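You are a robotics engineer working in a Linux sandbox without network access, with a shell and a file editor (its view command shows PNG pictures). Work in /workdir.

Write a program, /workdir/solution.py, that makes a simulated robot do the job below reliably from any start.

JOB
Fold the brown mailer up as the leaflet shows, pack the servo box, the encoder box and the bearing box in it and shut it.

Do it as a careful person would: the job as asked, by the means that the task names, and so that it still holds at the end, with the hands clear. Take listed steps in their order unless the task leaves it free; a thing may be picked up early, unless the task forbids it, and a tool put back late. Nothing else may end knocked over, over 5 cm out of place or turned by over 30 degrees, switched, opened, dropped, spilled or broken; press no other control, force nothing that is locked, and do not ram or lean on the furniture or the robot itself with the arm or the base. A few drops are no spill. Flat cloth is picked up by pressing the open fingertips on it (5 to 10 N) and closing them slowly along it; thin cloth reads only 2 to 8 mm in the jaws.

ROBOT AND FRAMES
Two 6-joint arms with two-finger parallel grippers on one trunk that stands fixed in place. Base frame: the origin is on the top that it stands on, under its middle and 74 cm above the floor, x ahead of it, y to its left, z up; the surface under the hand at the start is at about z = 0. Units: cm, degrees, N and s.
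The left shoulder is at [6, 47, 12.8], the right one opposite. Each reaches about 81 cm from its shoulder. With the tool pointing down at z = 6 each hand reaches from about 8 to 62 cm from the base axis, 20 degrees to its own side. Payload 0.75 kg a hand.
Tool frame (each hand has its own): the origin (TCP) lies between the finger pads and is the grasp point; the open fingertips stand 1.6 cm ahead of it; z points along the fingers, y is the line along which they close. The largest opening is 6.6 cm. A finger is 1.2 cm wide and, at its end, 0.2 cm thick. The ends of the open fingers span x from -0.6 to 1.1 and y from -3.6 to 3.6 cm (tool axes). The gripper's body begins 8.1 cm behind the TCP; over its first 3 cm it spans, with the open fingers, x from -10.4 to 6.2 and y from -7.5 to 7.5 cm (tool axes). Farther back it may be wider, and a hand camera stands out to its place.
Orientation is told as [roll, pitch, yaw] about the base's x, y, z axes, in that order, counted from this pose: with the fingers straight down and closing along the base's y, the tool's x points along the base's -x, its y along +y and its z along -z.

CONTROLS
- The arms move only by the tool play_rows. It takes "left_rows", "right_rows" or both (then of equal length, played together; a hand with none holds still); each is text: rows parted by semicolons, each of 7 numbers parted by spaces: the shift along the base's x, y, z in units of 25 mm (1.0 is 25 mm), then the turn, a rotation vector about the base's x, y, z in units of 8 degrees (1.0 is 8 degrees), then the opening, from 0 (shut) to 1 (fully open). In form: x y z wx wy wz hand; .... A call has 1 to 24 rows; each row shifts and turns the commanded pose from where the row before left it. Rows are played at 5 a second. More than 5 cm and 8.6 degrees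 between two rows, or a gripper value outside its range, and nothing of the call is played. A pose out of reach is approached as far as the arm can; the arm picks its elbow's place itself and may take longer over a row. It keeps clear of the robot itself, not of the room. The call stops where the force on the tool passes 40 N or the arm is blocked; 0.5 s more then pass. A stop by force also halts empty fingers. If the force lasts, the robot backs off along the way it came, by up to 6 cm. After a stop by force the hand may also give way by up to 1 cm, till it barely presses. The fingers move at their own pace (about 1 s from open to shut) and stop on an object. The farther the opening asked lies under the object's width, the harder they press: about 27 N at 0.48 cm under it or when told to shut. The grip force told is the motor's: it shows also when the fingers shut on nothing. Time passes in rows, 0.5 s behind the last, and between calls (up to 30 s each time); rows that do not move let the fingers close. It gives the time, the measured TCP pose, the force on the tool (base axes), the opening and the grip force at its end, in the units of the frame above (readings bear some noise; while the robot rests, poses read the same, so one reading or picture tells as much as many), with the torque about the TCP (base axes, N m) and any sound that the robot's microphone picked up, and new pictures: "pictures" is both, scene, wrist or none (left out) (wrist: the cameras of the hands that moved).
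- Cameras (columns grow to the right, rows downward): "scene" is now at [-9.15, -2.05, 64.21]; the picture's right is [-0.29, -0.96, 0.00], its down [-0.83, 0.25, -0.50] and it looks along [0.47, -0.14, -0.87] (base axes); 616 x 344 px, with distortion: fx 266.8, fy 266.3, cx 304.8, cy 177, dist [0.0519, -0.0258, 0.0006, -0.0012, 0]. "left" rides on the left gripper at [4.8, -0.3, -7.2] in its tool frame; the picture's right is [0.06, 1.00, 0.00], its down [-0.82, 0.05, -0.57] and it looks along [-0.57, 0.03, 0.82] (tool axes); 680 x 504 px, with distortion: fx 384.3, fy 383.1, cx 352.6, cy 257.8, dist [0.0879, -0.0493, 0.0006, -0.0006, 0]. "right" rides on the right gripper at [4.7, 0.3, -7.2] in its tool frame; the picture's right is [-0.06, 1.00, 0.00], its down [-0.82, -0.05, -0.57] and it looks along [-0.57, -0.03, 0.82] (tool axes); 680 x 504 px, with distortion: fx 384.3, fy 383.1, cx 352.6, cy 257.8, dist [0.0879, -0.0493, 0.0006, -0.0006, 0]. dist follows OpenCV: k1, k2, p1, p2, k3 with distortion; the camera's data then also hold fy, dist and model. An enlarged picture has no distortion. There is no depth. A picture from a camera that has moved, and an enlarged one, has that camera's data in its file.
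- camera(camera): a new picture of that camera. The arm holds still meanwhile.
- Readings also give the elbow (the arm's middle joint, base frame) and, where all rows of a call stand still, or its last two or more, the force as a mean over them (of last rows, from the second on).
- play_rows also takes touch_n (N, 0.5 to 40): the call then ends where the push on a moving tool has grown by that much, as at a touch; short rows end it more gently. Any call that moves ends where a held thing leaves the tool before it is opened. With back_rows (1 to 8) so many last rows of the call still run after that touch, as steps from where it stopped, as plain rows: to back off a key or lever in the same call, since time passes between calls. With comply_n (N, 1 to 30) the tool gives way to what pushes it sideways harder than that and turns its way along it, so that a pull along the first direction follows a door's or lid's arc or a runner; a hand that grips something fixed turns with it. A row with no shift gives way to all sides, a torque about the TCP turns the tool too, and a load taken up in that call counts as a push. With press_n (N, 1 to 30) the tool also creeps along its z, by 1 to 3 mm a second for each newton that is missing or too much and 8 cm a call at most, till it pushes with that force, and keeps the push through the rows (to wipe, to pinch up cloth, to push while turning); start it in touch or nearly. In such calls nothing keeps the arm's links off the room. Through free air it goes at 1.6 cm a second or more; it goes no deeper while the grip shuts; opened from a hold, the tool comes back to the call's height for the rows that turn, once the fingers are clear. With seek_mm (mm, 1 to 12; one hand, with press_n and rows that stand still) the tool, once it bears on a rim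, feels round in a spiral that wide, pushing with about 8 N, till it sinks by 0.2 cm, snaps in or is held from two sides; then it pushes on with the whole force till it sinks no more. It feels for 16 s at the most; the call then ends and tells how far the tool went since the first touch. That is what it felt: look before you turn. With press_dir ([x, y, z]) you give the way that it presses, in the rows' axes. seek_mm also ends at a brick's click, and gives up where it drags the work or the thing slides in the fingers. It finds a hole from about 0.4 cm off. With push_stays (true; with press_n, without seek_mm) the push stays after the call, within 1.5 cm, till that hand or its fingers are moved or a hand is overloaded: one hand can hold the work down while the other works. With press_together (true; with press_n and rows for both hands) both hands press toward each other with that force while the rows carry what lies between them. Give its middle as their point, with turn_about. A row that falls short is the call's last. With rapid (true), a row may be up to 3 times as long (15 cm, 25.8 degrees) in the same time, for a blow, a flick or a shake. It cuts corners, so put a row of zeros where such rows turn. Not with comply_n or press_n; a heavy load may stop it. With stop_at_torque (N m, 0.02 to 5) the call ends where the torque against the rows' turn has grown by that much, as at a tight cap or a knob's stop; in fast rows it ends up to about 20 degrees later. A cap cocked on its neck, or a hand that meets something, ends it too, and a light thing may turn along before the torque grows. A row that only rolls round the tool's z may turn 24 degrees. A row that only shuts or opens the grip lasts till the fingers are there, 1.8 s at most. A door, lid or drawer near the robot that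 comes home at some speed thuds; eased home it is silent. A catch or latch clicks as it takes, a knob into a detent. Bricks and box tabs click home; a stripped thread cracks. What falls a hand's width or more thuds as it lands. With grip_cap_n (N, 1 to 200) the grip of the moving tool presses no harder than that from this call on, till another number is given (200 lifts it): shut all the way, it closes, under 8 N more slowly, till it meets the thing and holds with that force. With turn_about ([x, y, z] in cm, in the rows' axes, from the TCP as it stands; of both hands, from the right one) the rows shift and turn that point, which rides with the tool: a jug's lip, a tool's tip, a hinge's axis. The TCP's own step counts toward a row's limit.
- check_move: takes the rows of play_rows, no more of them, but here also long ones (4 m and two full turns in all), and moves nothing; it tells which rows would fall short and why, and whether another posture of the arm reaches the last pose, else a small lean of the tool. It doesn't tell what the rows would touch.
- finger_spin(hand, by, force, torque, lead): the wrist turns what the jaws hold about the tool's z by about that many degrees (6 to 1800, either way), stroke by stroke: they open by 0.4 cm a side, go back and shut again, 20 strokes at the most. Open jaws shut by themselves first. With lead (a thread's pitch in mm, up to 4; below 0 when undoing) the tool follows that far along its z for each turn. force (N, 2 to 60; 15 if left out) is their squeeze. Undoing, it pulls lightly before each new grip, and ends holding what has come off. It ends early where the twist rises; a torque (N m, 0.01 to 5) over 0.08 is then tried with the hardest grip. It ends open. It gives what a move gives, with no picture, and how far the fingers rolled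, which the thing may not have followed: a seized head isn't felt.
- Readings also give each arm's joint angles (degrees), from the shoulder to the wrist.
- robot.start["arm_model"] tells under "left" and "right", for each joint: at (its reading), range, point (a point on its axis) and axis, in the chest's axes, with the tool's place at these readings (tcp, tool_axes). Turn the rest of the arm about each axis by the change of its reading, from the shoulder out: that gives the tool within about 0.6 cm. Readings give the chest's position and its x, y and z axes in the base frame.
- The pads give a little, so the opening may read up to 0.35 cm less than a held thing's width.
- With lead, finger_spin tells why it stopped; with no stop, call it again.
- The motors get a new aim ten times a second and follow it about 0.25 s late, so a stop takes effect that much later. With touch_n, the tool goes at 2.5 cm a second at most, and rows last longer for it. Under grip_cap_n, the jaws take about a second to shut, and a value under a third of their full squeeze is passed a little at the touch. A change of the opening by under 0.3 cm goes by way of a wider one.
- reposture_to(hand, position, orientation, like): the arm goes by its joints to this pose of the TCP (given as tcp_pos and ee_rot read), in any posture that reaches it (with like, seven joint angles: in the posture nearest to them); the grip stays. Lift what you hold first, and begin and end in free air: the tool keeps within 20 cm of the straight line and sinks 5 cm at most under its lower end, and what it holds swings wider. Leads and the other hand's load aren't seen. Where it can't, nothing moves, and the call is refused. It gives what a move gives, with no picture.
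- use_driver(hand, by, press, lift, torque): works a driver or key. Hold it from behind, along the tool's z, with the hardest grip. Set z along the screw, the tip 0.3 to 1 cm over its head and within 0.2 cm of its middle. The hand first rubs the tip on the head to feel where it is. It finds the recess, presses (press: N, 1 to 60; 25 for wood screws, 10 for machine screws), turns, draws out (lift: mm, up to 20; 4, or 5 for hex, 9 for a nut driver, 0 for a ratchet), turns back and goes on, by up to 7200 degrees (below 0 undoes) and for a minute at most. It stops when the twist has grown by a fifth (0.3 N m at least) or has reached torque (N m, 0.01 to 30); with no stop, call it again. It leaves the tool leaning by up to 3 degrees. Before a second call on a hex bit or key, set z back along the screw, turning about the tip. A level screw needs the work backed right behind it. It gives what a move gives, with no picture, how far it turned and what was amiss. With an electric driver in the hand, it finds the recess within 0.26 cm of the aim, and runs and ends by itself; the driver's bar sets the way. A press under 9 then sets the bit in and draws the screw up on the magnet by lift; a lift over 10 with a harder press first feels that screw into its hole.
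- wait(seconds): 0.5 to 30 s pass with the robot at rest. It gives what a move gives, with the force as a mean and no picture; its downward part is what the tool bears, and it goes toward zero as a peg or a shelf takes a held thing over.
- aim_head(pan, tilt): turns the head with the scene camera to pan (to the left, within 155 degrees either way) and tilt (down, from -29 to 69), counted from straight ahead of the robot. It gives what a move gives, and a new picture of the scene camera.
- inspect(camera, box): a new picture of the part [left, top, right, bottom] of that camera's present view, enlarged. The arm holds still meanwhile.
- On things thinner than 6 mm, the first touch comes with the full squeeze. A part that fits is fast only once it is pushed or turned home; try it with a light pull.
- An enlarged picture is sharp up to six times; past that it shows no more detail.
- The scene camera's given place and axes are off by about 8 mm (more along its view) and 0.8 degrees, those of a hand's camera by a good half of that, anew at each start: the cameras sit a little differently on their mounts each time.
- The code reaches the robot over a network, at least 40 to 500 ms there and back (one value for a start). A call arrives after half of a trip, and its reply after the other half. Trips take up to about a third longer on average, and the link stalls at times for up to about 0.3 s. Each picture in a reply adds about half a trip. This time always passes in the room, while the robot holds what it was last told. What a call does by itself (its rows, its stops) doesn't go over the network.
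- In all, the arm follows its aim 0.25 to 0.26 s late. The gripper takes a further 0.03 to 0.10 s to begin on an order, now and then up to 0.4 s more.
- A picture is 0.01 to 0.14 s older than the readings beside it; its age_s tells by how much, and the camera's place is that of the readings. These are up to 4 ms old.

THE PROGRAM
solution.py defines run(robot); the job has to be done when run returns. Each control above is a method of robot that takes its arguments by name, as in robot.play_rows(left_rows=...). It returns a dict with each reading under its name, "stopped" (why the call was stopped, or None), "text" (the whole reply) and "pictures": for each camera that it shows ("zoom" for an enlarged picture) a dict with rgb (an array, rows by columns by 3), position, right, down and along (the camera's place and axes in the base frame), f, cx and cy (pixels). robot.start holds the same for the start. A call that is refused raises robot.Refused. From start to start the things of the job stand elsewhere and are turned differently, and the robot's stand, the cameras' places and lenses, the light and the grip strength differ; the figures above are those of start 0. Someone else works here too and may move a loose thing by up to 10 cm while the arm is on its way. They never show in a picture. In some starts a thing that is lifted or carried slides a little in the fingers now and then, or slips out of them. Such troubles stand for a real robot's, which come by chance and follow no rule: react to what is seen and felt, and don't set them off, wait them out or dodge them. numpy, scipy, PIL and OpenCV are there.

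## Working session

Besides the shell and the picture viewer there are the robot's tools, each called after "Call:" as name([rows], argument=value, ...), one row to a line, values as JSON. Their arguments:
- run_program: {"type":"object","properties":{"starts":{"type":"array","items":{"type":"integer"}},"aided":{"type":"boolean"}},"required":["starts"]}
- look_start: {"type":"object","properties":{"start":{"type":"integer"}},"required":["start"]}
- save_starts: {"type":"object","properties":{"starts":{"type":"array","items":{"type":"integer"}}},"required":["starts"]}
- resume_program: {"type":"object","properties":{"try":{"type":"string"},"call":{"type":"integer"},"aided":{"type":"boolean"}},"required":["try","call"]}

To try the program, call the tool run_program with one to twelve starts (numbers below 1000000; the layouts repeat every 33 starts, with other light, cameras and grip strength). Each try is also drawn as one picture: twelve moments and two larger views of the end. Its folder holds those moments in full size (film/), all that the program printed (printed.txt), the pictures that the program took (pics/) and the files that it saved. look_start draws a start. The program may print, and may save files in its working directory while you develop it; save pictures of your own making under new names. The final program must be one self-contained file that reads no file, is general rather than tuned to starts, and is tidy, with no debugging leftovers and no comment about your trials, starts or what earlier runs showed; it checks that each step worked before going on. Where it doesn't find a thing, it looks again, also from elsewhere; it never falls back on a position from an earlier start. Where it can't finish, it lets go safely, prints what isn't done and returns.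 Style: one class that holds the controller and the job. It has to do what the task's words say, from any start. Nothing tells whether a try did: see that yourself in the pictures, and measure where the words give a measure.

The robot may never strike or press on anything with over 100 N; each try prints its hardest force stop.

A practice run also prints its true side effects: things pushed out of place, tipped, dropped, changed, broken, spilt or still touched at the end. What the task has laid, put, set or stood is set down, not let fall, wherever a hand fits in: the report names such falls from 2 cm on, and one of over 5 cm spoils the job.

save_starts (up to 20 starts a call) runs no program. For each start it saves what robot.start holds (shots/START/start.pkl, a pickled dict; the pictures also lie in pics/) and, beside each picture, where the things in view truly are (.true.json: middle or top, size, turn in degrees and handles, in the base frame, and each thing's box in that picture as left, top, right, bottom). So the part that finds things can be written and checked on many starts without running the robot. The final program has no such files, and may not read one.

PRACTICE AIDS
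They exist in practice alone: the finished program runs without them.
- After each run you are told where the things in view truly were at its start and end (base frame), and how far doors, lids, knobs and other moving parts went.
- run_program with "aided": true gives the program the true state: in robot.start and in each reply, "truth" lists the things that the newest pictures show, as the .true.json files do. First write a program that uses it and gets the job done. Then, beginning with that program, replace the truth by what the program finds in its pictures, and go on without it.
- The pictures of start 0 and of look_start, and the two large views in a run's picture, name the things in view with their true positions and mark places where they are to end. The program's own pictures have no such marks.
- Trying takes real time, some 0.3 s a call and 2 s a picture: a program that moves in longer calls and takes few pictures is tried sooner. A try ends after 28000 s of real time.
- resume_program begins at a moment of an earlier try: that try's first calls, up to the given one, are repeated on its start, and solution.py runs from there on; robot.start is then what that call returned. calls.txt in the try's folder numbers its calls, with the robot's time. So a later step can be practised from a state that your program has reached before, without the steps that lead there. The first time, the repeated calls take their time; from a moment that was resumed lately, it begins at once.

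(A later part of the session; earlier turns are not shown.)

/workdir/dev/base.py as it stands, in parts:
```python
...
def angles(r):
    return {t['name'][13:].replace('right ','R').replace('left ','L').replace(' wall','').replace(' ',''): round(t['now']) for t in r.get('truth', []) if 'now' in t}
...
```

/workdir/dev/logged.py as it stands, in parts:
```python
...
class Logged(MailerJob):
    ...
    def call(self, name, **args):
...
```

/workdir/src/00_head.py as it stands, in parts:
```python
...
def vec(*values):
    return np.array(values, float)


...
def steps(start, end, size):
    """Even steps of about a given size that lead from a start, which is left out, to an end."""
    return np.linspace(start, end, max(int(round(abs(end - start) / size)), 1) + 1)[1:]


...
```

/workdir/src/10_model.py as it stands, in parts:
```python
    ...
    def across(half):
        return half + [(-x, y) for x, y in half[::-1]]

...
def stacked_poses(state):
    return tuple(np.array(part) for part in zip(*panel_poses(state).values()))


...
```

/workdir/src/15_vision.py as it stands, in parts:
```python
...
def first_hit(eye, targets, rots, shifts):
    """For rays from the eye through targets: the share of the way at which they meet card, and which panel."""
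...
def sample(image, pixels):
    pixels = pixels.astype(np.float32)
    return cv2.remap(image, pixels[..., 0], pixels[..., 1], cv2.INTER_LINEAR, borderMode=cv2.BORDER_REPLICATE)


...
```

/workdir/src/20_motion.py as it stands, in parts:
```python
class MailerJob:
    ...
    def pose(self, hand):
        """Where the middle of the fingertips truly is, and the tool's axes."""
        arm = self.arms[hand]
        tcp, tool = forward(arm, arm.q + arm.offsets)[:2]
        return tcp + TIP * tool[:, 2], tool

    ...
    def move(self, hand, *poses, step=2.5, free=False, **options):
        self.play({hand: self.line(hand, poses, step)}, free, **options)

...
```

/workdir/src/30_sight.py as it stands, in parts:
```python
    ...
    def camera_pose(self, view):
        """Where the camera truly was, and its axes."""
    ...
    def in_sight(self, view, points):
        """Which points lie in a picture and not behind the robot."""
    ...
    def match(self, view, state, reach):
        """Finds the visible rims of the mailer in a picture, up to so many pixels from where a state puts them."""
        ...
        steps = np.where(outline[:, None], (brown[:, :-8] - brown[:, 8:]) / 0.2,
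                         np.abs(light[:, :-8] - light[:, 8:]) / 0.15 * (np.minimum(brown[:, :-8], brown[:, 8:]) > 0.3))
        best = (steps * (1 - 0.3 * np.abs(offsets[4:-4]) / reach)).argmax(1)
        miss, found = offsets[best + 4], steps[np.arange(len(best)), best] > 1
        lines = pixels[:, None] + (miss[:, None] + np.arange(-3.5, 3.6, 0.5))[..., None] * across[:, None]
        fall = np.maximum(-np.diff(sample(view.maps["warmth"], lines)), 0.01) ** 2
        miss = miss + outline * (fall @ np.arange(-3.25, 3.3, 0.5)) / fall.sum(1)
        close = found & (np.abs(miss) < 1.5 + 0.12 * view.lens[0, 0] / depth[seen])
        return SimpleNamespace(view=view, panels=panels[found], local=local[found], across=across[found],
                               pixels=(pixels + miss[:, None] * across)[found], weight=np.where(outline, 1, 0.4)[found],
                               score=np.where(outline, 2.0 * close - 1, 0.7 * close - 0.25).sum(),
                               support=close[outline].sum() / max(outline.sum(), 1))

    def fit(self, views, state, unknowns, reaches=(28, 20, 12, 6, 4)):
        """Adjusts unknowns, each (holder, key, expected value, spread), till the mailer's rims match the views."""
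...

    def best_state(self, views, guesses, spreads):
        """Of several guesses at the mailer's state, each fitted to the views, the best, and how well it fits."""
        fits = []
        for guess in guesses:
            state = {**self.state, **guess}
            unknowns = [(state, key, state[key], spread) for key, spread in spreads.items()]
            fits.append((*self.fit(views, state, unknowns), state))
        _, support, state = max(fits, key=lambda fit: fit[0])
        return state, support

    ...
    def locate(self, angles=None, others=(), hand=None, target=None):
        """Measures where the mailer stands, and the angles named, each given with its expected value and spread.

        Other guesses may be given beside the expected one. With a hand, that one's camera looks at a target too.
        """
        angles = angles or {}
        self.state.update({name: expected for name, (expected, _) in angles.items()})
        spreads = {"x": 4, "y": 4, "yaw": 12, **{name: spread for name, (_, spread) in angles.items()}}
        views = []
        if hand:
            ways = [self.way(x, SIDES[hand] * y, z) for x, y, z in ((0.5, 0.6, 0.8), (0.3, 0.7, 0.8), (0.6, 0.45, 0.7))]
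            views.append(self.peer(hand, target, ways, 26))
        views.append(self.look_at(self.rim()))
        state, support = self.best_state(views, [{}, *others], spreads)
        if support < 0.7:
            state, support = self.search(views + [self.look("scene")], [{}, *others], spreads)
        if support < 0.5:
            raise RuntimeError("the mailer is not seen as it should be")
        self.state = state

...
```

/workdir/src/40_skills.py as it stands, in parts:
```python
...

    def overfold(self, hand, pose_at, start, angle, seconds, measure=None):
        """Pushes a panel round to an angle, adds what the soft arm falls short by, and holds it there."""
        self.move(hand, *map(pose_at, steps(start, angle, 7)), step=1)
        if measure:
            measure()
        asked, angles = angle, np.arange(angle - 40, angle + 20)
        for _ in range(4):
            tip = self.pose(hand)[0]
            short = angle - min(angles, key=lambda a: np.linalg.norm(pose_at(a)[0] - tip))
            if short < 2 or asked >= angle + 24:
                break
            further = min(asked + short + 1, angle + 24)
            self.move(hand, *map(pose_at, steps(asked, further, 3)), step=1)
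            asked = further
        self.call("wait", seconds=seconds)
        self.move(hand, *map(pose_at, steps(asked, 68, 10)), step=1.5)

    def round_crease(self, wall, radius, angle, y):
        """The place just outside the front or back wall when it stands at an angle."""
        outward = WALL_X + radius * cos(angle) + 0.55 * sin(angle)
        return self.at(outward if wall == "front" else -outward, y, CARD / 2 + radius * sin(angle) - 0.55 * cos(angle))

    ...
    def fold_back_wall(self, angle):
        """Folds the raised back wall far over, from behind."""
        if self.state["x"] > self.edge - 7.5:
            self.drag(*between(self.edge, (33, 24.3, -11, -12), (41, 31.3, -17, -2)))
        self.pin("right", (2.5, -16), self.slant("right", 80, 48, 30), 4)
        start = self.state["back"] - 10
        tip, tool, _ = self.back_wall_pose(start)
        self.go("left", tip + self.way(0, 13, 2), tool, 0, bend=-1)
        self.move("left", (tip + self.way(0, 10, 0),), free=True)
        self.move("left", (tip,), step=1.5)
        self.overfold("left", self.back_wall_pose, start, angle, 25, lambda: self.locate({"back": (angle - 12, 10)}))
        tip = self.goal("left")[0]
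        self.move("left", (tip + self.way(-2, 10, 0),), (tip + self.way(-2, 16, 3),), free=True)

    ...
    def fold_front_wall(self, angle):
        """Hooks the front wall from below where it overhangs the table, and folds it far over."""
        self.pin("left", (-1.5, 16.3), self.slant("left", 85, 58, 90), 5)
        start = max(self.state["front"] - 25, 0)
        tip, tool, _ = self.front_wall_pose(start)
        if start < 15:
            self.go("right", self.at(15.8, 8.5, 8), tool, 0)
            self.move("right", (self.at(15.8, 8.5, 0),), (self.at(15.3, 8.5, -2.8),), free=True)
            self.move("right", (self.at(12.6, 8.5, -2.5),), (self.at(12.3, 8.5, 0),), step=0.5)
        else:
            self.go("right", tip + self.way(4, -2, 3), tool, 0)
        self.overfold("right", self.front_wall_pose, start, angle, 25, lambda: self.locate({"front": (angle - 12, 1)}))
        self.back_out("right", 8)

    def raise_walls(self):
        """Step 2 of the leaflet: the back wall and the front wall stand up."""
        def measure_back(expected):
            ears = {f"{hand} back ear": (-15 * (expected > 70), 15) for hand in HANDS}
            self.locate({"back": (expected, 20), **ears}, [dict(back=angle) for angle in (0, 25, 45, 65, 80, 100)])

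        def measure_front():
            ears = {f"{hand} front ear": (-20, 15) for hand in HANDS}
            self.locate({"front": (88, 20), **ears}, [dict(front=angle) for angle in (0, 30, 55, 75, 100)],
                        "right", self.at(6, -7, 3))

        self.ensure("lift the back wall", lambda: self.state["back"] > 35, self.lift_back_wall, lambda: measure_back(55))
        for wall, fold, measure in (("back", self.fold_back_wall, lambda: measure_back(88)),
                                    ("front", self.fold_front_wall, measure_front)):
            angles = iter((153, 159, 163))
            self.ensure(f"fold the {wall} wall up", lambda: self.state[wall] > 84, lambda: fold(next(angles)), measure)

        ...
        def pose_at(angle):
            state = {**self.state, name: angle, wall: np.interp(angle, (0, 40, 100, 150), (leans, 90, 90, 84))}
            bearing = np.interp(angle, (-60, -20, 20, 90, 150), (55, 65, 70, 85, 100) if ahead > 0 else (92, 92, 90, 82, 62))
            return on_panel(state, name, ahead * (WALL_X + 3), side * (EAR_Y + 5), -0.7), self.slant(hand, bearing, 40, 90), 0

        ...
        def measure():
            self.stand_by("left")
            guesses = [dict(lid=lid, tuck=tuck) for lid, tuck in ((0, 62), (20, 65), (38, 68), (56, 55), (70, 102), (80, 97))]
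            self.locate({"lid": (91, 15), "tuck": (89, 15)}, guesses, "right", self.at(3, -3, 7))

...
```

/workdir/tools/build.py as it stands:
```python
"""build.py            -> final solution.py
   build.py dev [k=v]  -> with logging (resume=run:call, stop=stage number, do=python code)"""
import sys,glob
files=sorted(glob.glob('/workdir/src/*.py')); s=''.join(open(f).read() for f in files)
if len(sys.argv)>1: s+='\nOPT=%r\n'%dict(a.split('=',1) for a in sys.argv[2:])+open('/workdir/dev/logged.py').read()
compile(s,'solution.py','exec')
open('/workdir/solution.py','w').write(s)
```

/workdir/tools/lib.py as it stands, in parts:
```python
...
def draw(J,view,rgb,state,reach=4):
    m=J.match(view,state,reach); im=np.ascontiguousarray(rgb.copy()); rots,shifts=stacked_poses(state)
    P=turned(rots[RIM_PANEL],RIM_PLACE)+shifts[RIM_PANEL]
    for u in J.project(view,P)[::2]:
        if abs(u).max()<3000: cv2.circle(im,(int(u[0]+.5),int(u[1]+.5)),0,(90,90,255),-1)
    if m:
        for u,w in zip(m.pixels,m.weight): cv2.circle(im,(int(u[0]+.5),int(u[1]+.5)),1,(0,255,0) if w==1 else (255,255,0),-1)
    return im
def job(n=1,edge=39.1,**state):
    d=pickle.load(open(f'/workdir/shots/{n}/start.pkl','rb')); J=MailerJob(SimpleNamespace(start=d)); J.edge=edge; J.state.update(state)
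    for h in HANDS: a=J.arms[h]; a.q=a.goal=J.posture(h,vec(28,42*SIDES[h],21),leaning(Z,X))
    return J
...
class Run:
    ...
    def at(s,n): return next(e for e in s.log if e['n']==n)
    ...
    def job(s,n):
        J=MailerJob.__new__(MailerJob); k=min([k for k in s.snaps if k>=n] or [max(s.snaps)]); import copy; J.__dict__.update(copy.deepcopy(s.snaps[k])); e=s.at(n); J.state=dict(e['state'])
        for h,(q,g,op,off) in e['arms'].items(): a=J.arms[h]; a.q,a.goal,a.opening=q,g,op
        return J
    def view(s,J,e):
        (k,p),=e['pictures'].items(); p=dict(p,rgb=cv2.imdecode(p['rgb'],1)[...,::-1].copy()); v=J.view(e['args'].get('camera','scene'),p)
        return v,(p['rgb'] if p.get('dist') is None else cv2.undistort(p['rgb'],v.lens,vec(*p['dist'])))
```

View /workdir/view/s.png

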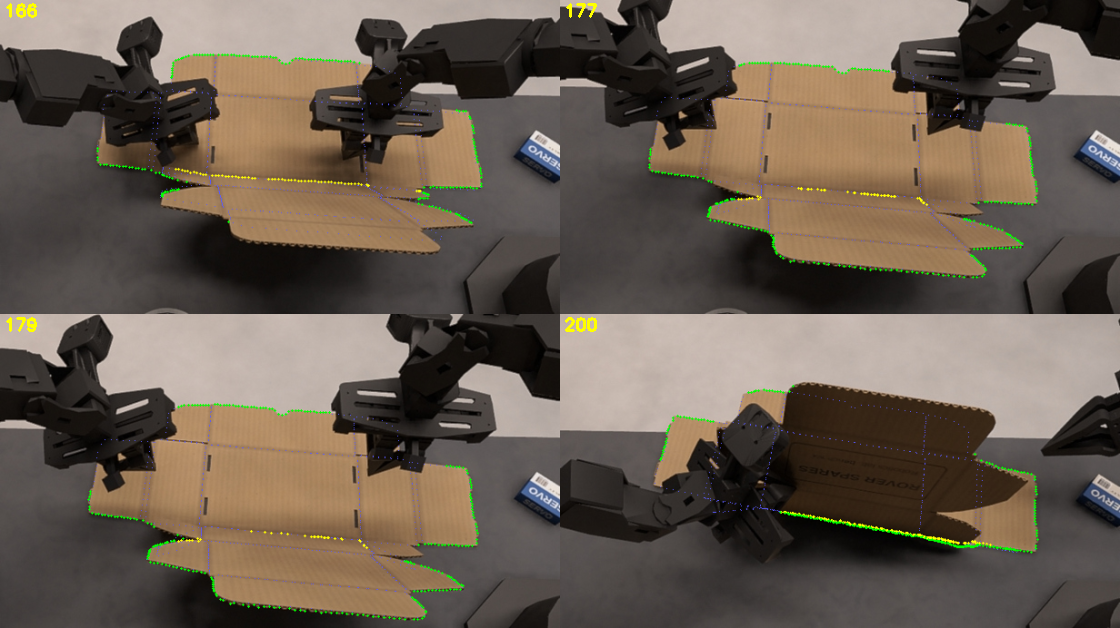

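```bash
cd /workdir && cat dev/e24.py | head -40; ls runs | sed -n 36,41p; cat tools/calls.py; cat runs/038*/printed.txt | cut -c1-200 | head -30; cat runs/039*/printed.txt | cut -c1-200 | head -30
```

```text
def run(robot):
    d = DevJob(robot,('035',77))
    try:
        EDGE=39.1; d.locate()
        d.move('right',(d.goal('right')[0]+d.D(3,-12,3),),free=True)
        pressR(d,'right',(2.5,-16),ori(d,'right',80,48,30),n=20,via=4); d.locate(tag='held')
        t,R,o=pushback(d,d.state['back']-10); d.go('left',t+d.D(0,13,2),R,0,-1); d.move('left',(t+d.D(0,10,0),),free=True); d.move('left',(t,),step=1.5)
        must(d,d.move('left',*[pushback(d,a) for a in range(45,101,5)],step=1)); d.locate(tag='100')
        must(d,d.move('left',*[pushback(d,a) for a in range(105,131,5)],step=1)); d.zoom((26,-15,6),110,'130'); d.locate(); must(d,abs(d.state['yaw'])<12)
        must(d,d.move('left',*[pushback(d,a) for a in range(135,156,5)],step=1)); d.locate(tag='155'); d.show('left')
        must(d,d.move('left',*[pushback(d,a) for a in range(158,168,3)],step=1)); d.zoom((26,-15,6),110,'167'); d.show('left')
        d.call('wait',seconds=25); d.locate(tag='held')
        d.move('left',*[pushback(d,a) for a in range(160,75,-8)],step=1.5)
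        t=d.goal('left')[0]; d.move('left',(t+d.D(-2,10,0),),(t+d.D(-2,16,3),),free=True); d.unpress('right'); d.locate(tag='free')
        d.move('right',(d.goal('right')[0]+d.D(2,-6,9),),(d.goal('right')[0]+d.D(12,-2,9),),free=True)
        y=8.5; R=leaning(d.D(.5,-.7,.52),d.D(0,1,1))
        d.go('right',d.W(15.8,y,8),R,0)
        R=ori(d,'left',85,58,90); d.go('left',d.W(-1.5,24,12),R,0); pressR(d,'left',(-1.5,16.3),R,n=20,via=5); d.locate(tag='held')
        must(d,d.move('right',(d.W(15.8,y,0),),(d.W(15.3,y,-2.8),),free=True))
        must(d,d.move('right',(d.W(12.6,y,-2.5),),(d.W(12.2,y,0.5),),step=0.5)); d.locate(tag='under')
        R2=leaning(d.D(.45,-.6,.66),d.D(0,1,1))
        must(d,d.move('right',*[(arc(d,6.65,1,5.6,a,y),) for a in range(10,91,5)],step=1.2)); d.zoom((30,-15,5),110,'F90')
        must(d,d.move('right',(arc(d,6.65,1,5.6,90,y),R2),*[(arc(d,6.65,1,5.6,a,y),) for a in range(95,156,5)],step=1.2)); d.show('right'); d.locate(tag='F155')
        must(d,d.move('right',*[(arc(d,6.65,1,5.6,a,y),) for a in range(158,174,3)],step=1.2)); d.show('right'); d.zoom((30,-15,5),110,'F173')
        d.call('wait',seconds=25); d.locate(tag='held')
        d.move('right',*[(arc(d,6.65,1,5.6,a,y),) for a in range(160,69,-10)],step=1.2); d.rise('right',12,(2,-10,0)); d.unpress('left'); d.locate(tag='free')
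    finally: d.save()
037_start1
038_start1
039_start1
040_start1
041_start1
042_start1
"""calls.py run first last : short listing of a run's calls"""
import sys,glob,pickle,numpy as np
np.set_printoptions(precision=1,suppress=True,linewidth=200)
L=pickle.load(open(glob.glob('/workdir/runs/'+sys.argv[1]+'*')[0]+'/log.pkl','rb'))
for k in range(int(sys.argv[2]),int(sys.argv[3])+1):
    l=L[k]; a=l.get('args',{}); hs=[h for h in('left','right') if h+'_rows' in a or a.get('hand')==h]
    if not hs: print(k,l['call'],l.get('tag','')); continue
    for h in hs: print(k,l['call'][:6],h[0],a.get(h+'_rows','').count(';')+1,'t %.1f'%l['time_s'],np.array(l[h+'_tcp_pos']),'q',np.round(l['q'][h]).astype(int),'F',np.round(l[h+'_force']).astype(int),(l['stopped'] or '')[:40],[(k,v) for k,v in l.items() if 'reach' in k or 'short' in k] or '')
STOP 82 stopped in row 4 (right hand): the force on the tool passed its limit at 43 N (the readings are
  #83 held Lbackear=8 Rwalltop=2 ([30.5, -15.0, 0.2], 88.0, 0)
  #88 100 Lbackear=10 Llidwing=1 Louter=-1 Rfrontear=1 Router=1 Rwalltop=1 back=75 ([32.5, -15.0, 0.4], 82.0, 1)
  #90 130 Lbackear=10 Llidwing=1 Rfrontear=1 Rwalltop=1 back=76 lid=1 ([37.5, -16.0, 0.2], 64.0, 0)
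  #92 155 Lbackear=10 Llidwing=1 Rfrontear=1 Rwalltop=1 back=79 lid=1 ([38.7, -16.4, 0.2], 60.0, 0)
 l goal [ 31.78 -12.88   3.44] err [-0.13 -0.05 -0.13] rot 0.5 F [-6. 13.  8.] op 0.01
  #94 167 Lbackear=10 Llidwing=1 Rfrontear=1 Rwalltop=1 back=78 lid=2 ([44.2, -20.3, 0.1], 37.0, 0)
 l goal [ 39.31 -14.44   2.2 ] err [ 0.03  0.04 -0.05] rot 0.5 F [-11.  17.   6.] op 0.01
  #96 held Lbackear=10 Llidwing=1 Rfrontear=1 Rwalltop=1 back=78 lid=2 ([44.3, -20.4, 0.1], 36.0, 0)
Traceback (most recent call last):
  File "solution.py", line 504, in run
    d.move('left',*[pushback(d,a) for a in range(160,75,-8)],step=1.5)
    ~~~~~~^^^^^^^^^^^^^^^^^^^^^^^^^^^^^^^^^^^^^^^^^^^^^^^^^^^^^^^^^^^^
  File "solution.py", line 327, in move
    return self.play({hand: self.line(hand, poses, step)}, free, **options)
                            ~~~~~~~~~^^^^^^^^^^^^^^^^^^^
  File "solution.py", line 241, in line
    raise Failure(f"the {hand} hand cannot reach {np.round(to_tip, 1)}")
<run_path>.Failure: the left hand cannot reach [ 45.5 -18.6   2.9]
press 6 r goal [ 32.04 -31.58   1.31] err [ 0.08  0.08 -0.38] rot 1.2 F [-6. -0.  4.] op 0.0
press 14 r goal [ 32.04 -31.58   1.31] err [ 0.44  0.32 -0.55] rot 2.5 F [-10.  -5.  27.] op 0.0
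press 20 r goal [ 32.04 -31.58   1.31] err [ 0.48  0.36 -0.56] rot 2.6 F [-9. -6. 30.] op 0.0
  #86 held Lbackear=8 Rwalltop=1 ([30.4, -15.2, 0.2], 88.0, 0)
  #91 100 Lbackear=10 Llidwing=-1 Rfrontear=1 Rwalltop=1 back=88 lid=-1 ([31.0, -15.0, 0.2], 87.0, 0)
  #93 130 Lbackear=5 Llidwing=-1 Louter=-2 Rfrontear=1 Router=1 Rwalltop=1 back=124 lid=1 ([31.1, -15.0, 0.3], 86.0, 1)
  #96 155 Lbackear=-5 Llidwing=-1 Rbackear=-6 Rfrontear=1 Rwalltop=1 back=140 lid=1 ([31.6, -15.1, 0.2], 85.0, 0)
 l goal [ 30.23 -12.93   3.44] err [-0.78 -0.59  1.22] rot 1.3 F [-12.  20.  14.] op 0.0
  #98 167 Lbackear=-15 Llidwing=-1 Rbackear=-15 Rfrontear=1 Rwalltop=1 back=144 lid=1 ([32.4, -15.2, 0.2], 83.0, 0)
 l goal [ 31.32 -13.07   2.2 ] err [-0.71 -0.84  2.15] rot 2.0 F [-15.  24.  19.] op 0.0
  #100 held Lbackear=-40 Llidwing=-1 Rbackear=-40 Rfrontear=1 Rwalltop=1 back=151 lid=1 ([32.5, -15.2, 0.2], 83.0, 0)
unpressed r goal [ 32.73 -31.37   2.26] err [-0.68 -0.2  -0.58] rot 1.7 F [  4.   0. -10.] op 0.0
  #105 free Lbackear=-16 Linner=1 Llidwing=-1 Rbackear=-20 Rfrontear=1 Rwalltop=1 ([32.1, -15.4, 0.2], 81.0, 0)
press 6 l goal [33.17  0.93  1.01] err [ 0.32 -0.22 -0.23] rot 0.9 F [ 10. -11.  -3.] op 0.0
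press 14 l goal [33.17  0.93  1.01] err [ 0.3  -0.33 -0.55] rot 2.2 F [ 4. -3.  6.] op 0.0
press 20 l goal [33.17  0.93  1.01] err [ 0.55 -1.02 -0.71] rot 4.1 F [-7. 10. 19.] op 0.0
  #116 held Lbackear=-16 Linner=1 Llidwing=-1 Rfrontear=1 back=87 ([32.4, -16.1, 0.2], 81.0, 0)
  #119 under Lbackear=-16 Linner=1 Llidwing=-1 Louter=2 Lwalltop=1 Rfrontear=1 back=87 front=20 ([31.8, -16.6, 0.5], 79.0, 2)
  #121 F90 Lbackear=-16 Lfrontear=-1 Linner=1 Llidwing=-1 Lwalltop=1 Rfrontear=1 back=87 front=79 ([30.9, -16.7, 0.2], 76.0, 0)
 r goal [35.18 -8.6   2.97] err [0.79 0.09 1.29] rot 1.7 F [ 5. -5. 17.] op 0.0
  #123 F155 Lbackear=-16 Lfrontear=-4 Linner=1 Llidwing=-1 Lwalltop=1 Rfrontear=-4 back=87 front=139 ([30.9, -16.7, 0.2], 76.0, 0)
 r goal [34.07 -8.73  1.33] err [1.53 0.28 2.48] rot 3.8 F [10. -4. 23.] op 0.0
  #125 F173 Lbackear=-16 Lfrontear=-17 Linner=1 Llidwing=-1 Lwalltop=1 Rfrontear=-17 back=87 front=145 ([30.9, -16.7, 0.2], 76.0, 0)
  #127 held Lbackear=-16 Lfrontear=-74 Llidwing=-1 Lwalltop=1 Rfrontear=-74 back=87 front=161 ([30.9, -16.7, 0.2], 76.0, 0)
unpressed l goal [33.75 -0.52  1.77] err [-0.01  0.89 -1.43] rot 2.3 F [  6. -10.  -8.] op 0.0
  #132 free Lbackear=-16 Lfrontear=-42 Llidwing=-1 Lwalltop=1 Rfrontear=-42 back=87 front=96 ([30.9, -15.6, 0.2], 76.0, 0)
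```

```bash
cd /workdir && python3 - <<'E'
exec(open('/workdir/tools/lib.py').read())
R=Run('055'); e=R.at(200); J=R.job(200); v,rgb=R.view(J,e); T={**e['state'],**e['true']}
m=J.match(v,T,4); print(m.score,m.support,{k:round(x) for k,x in T.items()})
im=draw(J,v,rgb,T); b=np.clip(v.maps['brown']*400+40,0,255).astype(np.uint8)
cv2.imwrite('view/s.png',np.hstack([cv2.resize(im,(640,360))[...,::-1],cv2.cvtColor(cv2.resize(b,(640,360)),8)])); print(rgb.shape)
E
```

```text
281.4 0.9886792452830189 {'floor': 0, 'front': 0, 'back': 86, 'lid': -1, 'tuck': 0, 'left front ear': 0, 'left back ear': -4, 'left wing': 1, 'left outer': 0, 'left top': 1, 'left inner': 0, 'right front ear': 1, 'right back ear': -6, 'right wing': 0, 'right outer': 0, 'right top': 1, 'right inner': 0, 'x': 31, 'y': -15, 'yaw': -10, 'tilt': 0}
(346, 616, 3)
```

View /workdir/view/s.png

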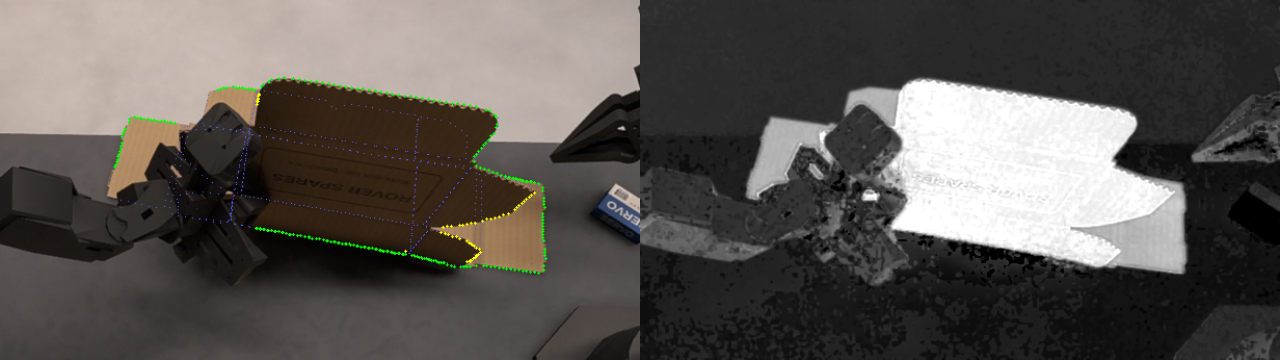

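```bash
cd /workdir && python3 - <<'E'
exec(open('/workdir/tools/lib.py').read())
R=Run('055'); e=R.at(200); J=R.job(200); v,rgb=R.view(J,e); T={**e['state'],**e['true']}
print({k:round(x,1) for k,x in e['state'].items() if x})
for b in (88,80,100):
    st={**e['state'],'back':b}; sp={'x':4,'y':4,'yaw':12,'back':20,'left back ear':15,'right back ear':15}
    un=[(st,k,st[k],s) for k,s in sp.items()]
    for reach in (28,20,12,6,4):
        t=time.time(); r=J.fit([v],st,un,(reach,)); print(b,reach,vec(*r),vec(*(st[k] for k in sp)),'%.2fs'%(time.time()-t))
E
```

```text
{'back': 88, 'left back ear': -15, 'right back ear': -15, 'x': np.float64(29.6), 'y': np.float64(-15.2), 'yaw': np.float64(-5.3)}
88 28 [-125.7     0.21] [ 31.   -15.34  -9.82  84.89 -15.    -6.64] 0.02s
88 20 [277.05   0.98] [ 31.   -15.41  -9.87  84.95 -15.    -6.31] 0.02s
88 12 [280.3    0.99] [ 31.   -15.41  -9.88  84.96 -15.    -6.38] 0.01s
88 6 [281.     0.99] [ 31.   -15.41  -9.88  84.94 -15.    -6.27] 0.01s
88 4 [281.7    0.99] [ 31.01 -15.41  -9.87  84.93 -15.    -6.34] 0.01s
80 28 [-198.8     0.14] [ 31.15 -15.43  -9.68  73.58 -15.    -6.34] 0.04s
80 20 [93.5  0.7] [ 31.07 -15.57  -9.78  73.04 -15.    -6.23] 0.02s
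80 12 [121.6    0.73] [ 31.02 -15.51  -9.8   73.05 -15.    -5.96] 0.02s
80 6 [124.4    0.74] [ 31.   -15.48  -9.81  73.09 -15.    -5.87] 0.01s
80 4 [123.8    0.73] [ 31.   -15.48  -9.82  73.09 -15.    -5.7 ] 0.01s
100 28 [-185.7     0.14] [ 30.97 -15.43  -9.82  85.26 -15.    -4.31] 0.01s
100 20 [277.95   0.98] [ 30.99 -15.41  -9.89  84.98 -15.    -6.07] 0.01s
100 12 [279.75   0.99] [ 31.   -15.41  -9.88  84.96 -15.    -6.34] 0.01s
100 6 [281.     0.99] [ 31.   -15.41  -9.88  84.94 -15.    -6.27] 0.01s
100 4 [281.7    0.99] [ 31.01 -15.41  -9.87  84.93 -15.    -6.34] 0.01s
```

```bash
cd /workdir && python3 - <<'E'
p='src/30_sight.py'; s=open(p).read()
s=s.replace('''    def best_state(self, views, guesses, spreads):''','''    def misfit(self, view, state):
        """How many points of a grid over a picture are brown where a state has no card, or the other way round."""
        eye, axes = self.camera_pose(view)
        pixels = np.stack(np.meshgrid(*(np.arange(10, size - 10, 11) for size in view.size)), axis=-1)
        rays = np.c_[pixels.reshape(-1, 2), np.ones(pixels.size // 2)] @ np.linalg.inv(view.lens).T @ axes.T
        points = eye + rays * (eye[2] / np.maximum(-rays[:, 2:], 0.1))
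        card = np.isfinite(first_hit(eye, points, *stacked_poses(state))[0])
        return np.sum((card != (sample(view.maps["brown"], pixels).ravel() > 0.27)) & self.in_sight(view, points))

    def best_state(self, views, guesses, spreads):''')
s=s.replace('''            fits.append((*self.fit(views, state, unknowns), state))
        _, support, state''','''            score, support = self.fit(views, state, unknowns)
            fits.append((score - sum(self.misfit(view, state) for view in views), support, state))
        _, support, state''')
s=s.replace('''        return SimpleNamespace(view=view, panels=panels[found], local=local[found], across=across[found],
                               pixels=(pixels + miss[:, None] * across)[found], weight=np.where(outline, 1, 0.4)[found],
                               score=np.where(outline, 2.0 * close - 1, 0.7 * close - 0.25).sum(),
                               support=close[outline].sum() / max(outline.sum(), 1))''','''        spacing = 0.45 * view.lens[0, 0] / depth[seen]
        share = 1 / np.maximum(1.5 - cdist(pixels, pixels) / spacing[:, None], 0).sum(1) * 2.5
        return SimpleNamespace(view=view, panels=panels[found], local=local[found], across=across[found],
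                               pixels=(pixels + miss[:, None] * across)[found],
                               weight=(share * np.where(outline, 1, 0.4))[found],
                               score=share @ np.where(outline, 2.0 * close - 1, 0.7 * close - 0.25),
                               support=share @ (close & outline) / max(share @ outline, 1))''')
s=s.replace('''        spreads = {"x": 4, "y": 4, "yaw": 12, **{name: spread for name, (_, spread) in angles.items()}}
''','''        sagging = "lid" if self.state["left inner"] > 60 else "back"
        spreads = {"x": 4, "y": 4, "yaw": 12, sagging: 3, **{name: spread for name, (_, spread) in angles.items()}}
''')
s=s.replace("if support < 0.7:\n            state, support = self.search","if support < 0.8:\n            state, support = self.search")
open(p,'w').write(s)
p='src/40_skills.py'; s=open(p).read()
a=s.index('    def overfold('); b=s.index('    def round_crease')
s=s[:a]+'''    def overfold(self, hand, pose_at, start, angle, seconds, measure=None):
        """Pushes a panel round to an angle and holds it there, adding gently what the soft arm falls short by."""
        def short():
            tip = self.pose(hand)[0]
            return angle - min(np.arange(angle - 40, angle + 20), key=lambda a: np.linalg.norm(pose_at(a)[0] - tip))

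        asked = angle - 4
        self.move(hand, *map(pose_at, steps(start, asked, 7)), step=1)
        if measure:
            measure()
        for _ in range(seconds // 5):
            while short() > 1 and asked < angle + 17 and np.linalg.norm(self.reply[hand + "_force"]) < 30:
                asked += 3
                self.move(hand, pose_at(asked))
            if short() < -2:
                asked -= 6
                self.move(hand, pose_at(asked))
            self.call("wait", seconds=5)
        self.move(hand, *map(pose_at, steps(asked, 68, 10)), step=1.5)

'''+s[b:]
s=s.replace('angles = iter((153, 159, 163))','angles = iter((152, 157, 162))').replace('self.back_wall_pose, start, angle, 25,','self.back_wall_pose, start, angle, 30,').replace('self.front_wall_pose, start, angle, 25,','self.front_wall_pose, start, angle, 30,')
open(p,'w').write(s)
E
cat > tools/refit.py <<'E'
"""refit.py RUN call... : refit with given spreads from the state before; quick check of the estimator"""
exec(open('/workdir/tools/lib.py').read())
R=Run('055')
for n,ang,oth in ((200,{'back':(88,20)},[dict(back=a) for a in (0,25,45,65,80,100)]),(166,{},[]),(177,{},[]),(179,{'back':(88,20)},[dict(back=a) for a in (0,25,45,65,80,100)]),(143,{},[])):
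    e=R.at(n); J=R.job(n); v,rgb=R.view(J,e); T={**e['state'],**e['true']}; J.look_at=lambda p:v; J.look=lambda c:v
    t=time.time(); J.locate(ang,oth); m=J.match(v,J.state,4); print(n,vec(*(J.state[k]-T[k] for k in ('x','y','yaw','back'))),'%.2f %.0f'%(m.support,m.score),J.misfit(v,J.state),'%.1fs'%(time.time()-t))
E
python3 tools/refit.py; python3 tools/build.py dev resume=055:153 tries=2
```

```text
200 [ 0.11 -0.04  0.16 -0.79] 0.93 212 6 0.8s
166 [ 0.06  0.06  0.36 -0.34] 0.93 265 23 0.1s
177 [ 0.05 -0.03 -0.11 -0.35] 0.93 226 17 0.1s
179 [ 0.06 -0.02 -0.1  -0.37] 0.82 171 19 0.5s
143 [0.03 0.07 0.12 0.01] 0.99 345 6 0.1s
```

Call:
resume_program(try="055_start1", call=153, aided=true)

```text
start 1: the program ran to its end; ended at 672 s after 160 calls; force stops 2, the hardest at 41 N; side effects: none; picture: runs/056_start1/film.png
truly, at the start (base frame, cm): brown mailer middle [19.6, -4.1, 0.2], turned 90.0 degrees; servo box middle [28.1, -50.8, 0.9], turned 49.0 degrees; brown mailer inside top [19.2, -4.2, 0.3], turned 90.0 degrees; encoder box middle [31.8, 18.3, 0.8], turned 112.0 degrees; bearing box middle [1.8, 20.1, 0.8], turned 39.0 degrees; brown mailer right front ear middle [29.6, 9.4, 0.2], turned to -0.0 degrees (shut 90.0, open 0.0); brown mailer right outer wall middle [19.4, 10.4, 0.2], turned to -0.0 degrees (shut 90.0, open 0.0); brown mailer front wall middle [29.8, -4.1, 0.2], turned to 0.0 degrees (shut 90.0, open 0.0); brown mailer right wall top middle [19.4, 14.3, 0.2], turned to 0.0 degrees (shut 90.0, open 0.0); brown mailer left front ear middle [29.8, -17.6, 0.2], turned to -0.0 degrees (shut 90.0, open 0.0); brown mailer right inner wall middle [19.4, 18.3, 0.2], turned to 0.0 degrees (shut 90.0, open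 0.0); brown mailer left inner wall middle [19.7, -26.6, 0.2], turned to 0.0 degrees (shut 90.0, open 0.0); brown mailer left wall top middle [19.7, -22.6, 0.2], turned to 0.0 degrees (shut 90.0, open 0.0); brown mailer left outer wall middle [19.7, -18.6, 0.2], turned to 0.0 degrees (shut 90.0, open 0.0); brown mailer right back ear middle [9.3, 9.3, 0.2], turned to 0.0 degrees (shut 90.0, open 0.0); brown mailer back wall middle [9.2, -4.2, 0.2], turned to -0.0 degrees (shut 90.0, open 0.0)
truly, at the end (base frame, cm): brown mailer middle [38.4, -1.6, 0.2], turned 67.0 degrees; servo box middle [28.1, -50.8, 0.9], turned 49.0 degrees; brown mailer inside top [38.0, -1.5, 0.3], turned 67.0 degrees; encoder box middle [28.4, 51.7, 0.8], turned -180.0 degrees; bearing box middle [28.0, 42.3, 0.8], turned 0.0 degrees; brown mailer left inner wall middle [29.5, -22.2, 0.2], turned to -0.1 degrees (shut 90.0, open 0.0); brown mailer left lid wing middle [28.1, -10.8, 14.0], turned to 0.1 degrees (shut 90.0, open 0.0); brown mailer left wall top middle [31.1, -18.6, 0.2], turned to 0.7 degrees (shut 90.0, open 0.0); brown mailer right lid wing middle [37.9, 12.1, 14.0], turned to 1.2 degrees (shut 90.0, open 0.0); brown mailer left front ear middle [41.2, -17.0, 3.4], turned to -31.8 degrees (shut 90.0, open 0.0); brown mailer left outer wall middle [32.6, -14.9, 0.2], turned to 0.2 degrees (shut 90.0, open 0.0); brown mailer right back ear middle [37.2, 13.5, 3.7], turned to -11.2 degrees (shut 90.0, open 0.0); brown mailer left back ear middle [25.9, -10.5, 3.8], turned to -30.4 degrees (shut 90.0, open 0.0); brown mailer right inner wall middle [47.2, 19.0, 0.3], turned to 0.5 degrees (shut 90.0, open 0.0); brown mailer right wall top middle [45.6, 15.4, 0.2], turned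 to 1.0 degrees (shut 90.0, open 0.0); brown mailer right outer wall middle [44.1, 11.7, 0.2], turned to -0.0 degrees (shut 90.0, open 0.0)
truly, parts that move: brown mailer right front ear turns from 90 (shut) to 0 (open) degrees: -0 at the start, -60.7 to 149.8 on the way, 89.1 at the end; brown mailer right outer wall turns from 90 (shut) to 0 (open) degrees: -0 at the start, -1.2 to 1.6 on the way, -0 at the end; brown mailer front wall turns from 90 (shut) to 0 (open) degrees: 0 at the start, -2.4 to 157 on the way, 82.2 at the end; brown mailer right wall top turns from 90 (shut) to 0 (open) degrees: 0 at the start, 0 to 1.8 on the way, 1 at the end; brown mailer left front ear turns from 90 (shut) to 0 (open) degrees: -0 at the start, -60.7 to 1.3 on the way, -31.8 at the end; brown mailer right inner wall turns from 90 (shut) to 0 (open) degrees: 0 at the start, 0 to 0.8 on the way, 0.5 at the end; brown mailer left inner wall turns from 90 (shut) to 0 (open) degrees: 0 at the start, -0.1 to 0 on the way, -0.1 at the end; brown mailer left wall top turns from 90 (shut) to 0 (open) degrees: 0 at the start, -0.1 to 1.6 on the way, 0.7 at the end
fold the back wall up: stopped in row 13 (left hand): the force on the tool passed its limit at 41 N (the readings are from after the stop); the commanded pose is now the measured one
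fold the left ears in: stopped in row 10 (left hand): the force on the tool passed its limit at 40 N (the readings are from after the stop); the commanded pose is now the measured one
Stopped, could not fold the left ears in. Not done: folding the ears, locking the side walls, folding the lid's flaps, packing the boxes, shutting the lid.
```

```bash
cd /workdir && cat runs/056*/trace.txt | cut -c1-190
```

```text
#153 == 2 raise_walls
#153 fold the back wall up t=314 real=0
#153 slide the blank t=314 real=0
#166    act x=31.0 y=-15.9 yaw=-3  
#168    act x=29.5 y=-15.3 yaw=-5  
#175    ensure x=28.9 y=-15.1 yaw=-4  
#182    pin x=29.0 y=-15.1 yaw=-4  
#189    <lambda> x=29.0 y=-15.2 yaw=-4 back=140(+2) LbackE!-2  
#204    measure_b x=29.3 y=-15.1 yaw=-5 back=80(-6) LbackE=-23 RbackE=-30  
#204 fold the back wall up t=423 real=191
#208 STOP ['overfold', 'fold_back_wall'] in row 13 (left hand): the force on the tool passed its limit at 41 N (the re
#208 TROUBLE stopped in row 13 (left hand): the force on the tool passed its limit at 41 N (the readings are from ['<lambda>', 'fold_back_wall', 'overfold', 'move', 'play']
#213    measure_b x=29.0 y=-15.4 yaw=-4 back=95 LbackE=-13(+64) RbackE=-30  
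#213 fold the front wall up t=438 real=217
#222    pin x=29.1 y=-15.9 yaw=-4 LbackE!-77  
#227    <lambda> x=28.3 y=-16.2 yaw=-7 front=140(+4) LbackE!-77  
#248    measure_f x=27.7 y=-16.4 yaw=-9 front=93 LfrontE=-31 RfrontE=-32 LbackE!-77  
#248 == 3 fold_ears
#248 fold the left ears in t=516 real=340
#248 move the mailer t=516 real=340
#257    act x=27.9 y=-15.3 yaw=-9 LbackE!-77  
#261    ensure x=34.9 y=-0.5 yaw=-3 LbackE!-77  
#268    pin x=35.0 y=-0.5 yaw=-3 LbackE!-77  
#299    measure_e x=35.1 y=-0.2 yaw=-3 back=92 front=83 LbackE=-76 LfrontE=86(-3)  
#299 fold the left ears in t=635 real=538
#304 STOP ['overfold', 'fold_ear'] in row 10 (left hand): the force on the tool passed its limit at 40 N (the re
#304 TROUBLE stopped in row 10 (left hand): the force on the tool passed its limit at 40 N (the readings are from ['<lambda>', 'fold', 'fold_ear', 'overfold', 'move']
#311    measure_e x=38.4 y=-1.5 yaw=-23 back=93 front=84(+2) LbackE=-10 LfrontE=89  
#313 END x=38 y=-2 yaw=-23 tilt=0 LfrontE=89 Louter=-0 front=82 Ltop=1 RfrontE=-32 Linner=0 Rinner=-0 Rtop=1 Router=0 LbackE=-11 back=94 RbackE=-30 Lwing=1 lid=-1 Rwing=0 tuck=0 real=606
```

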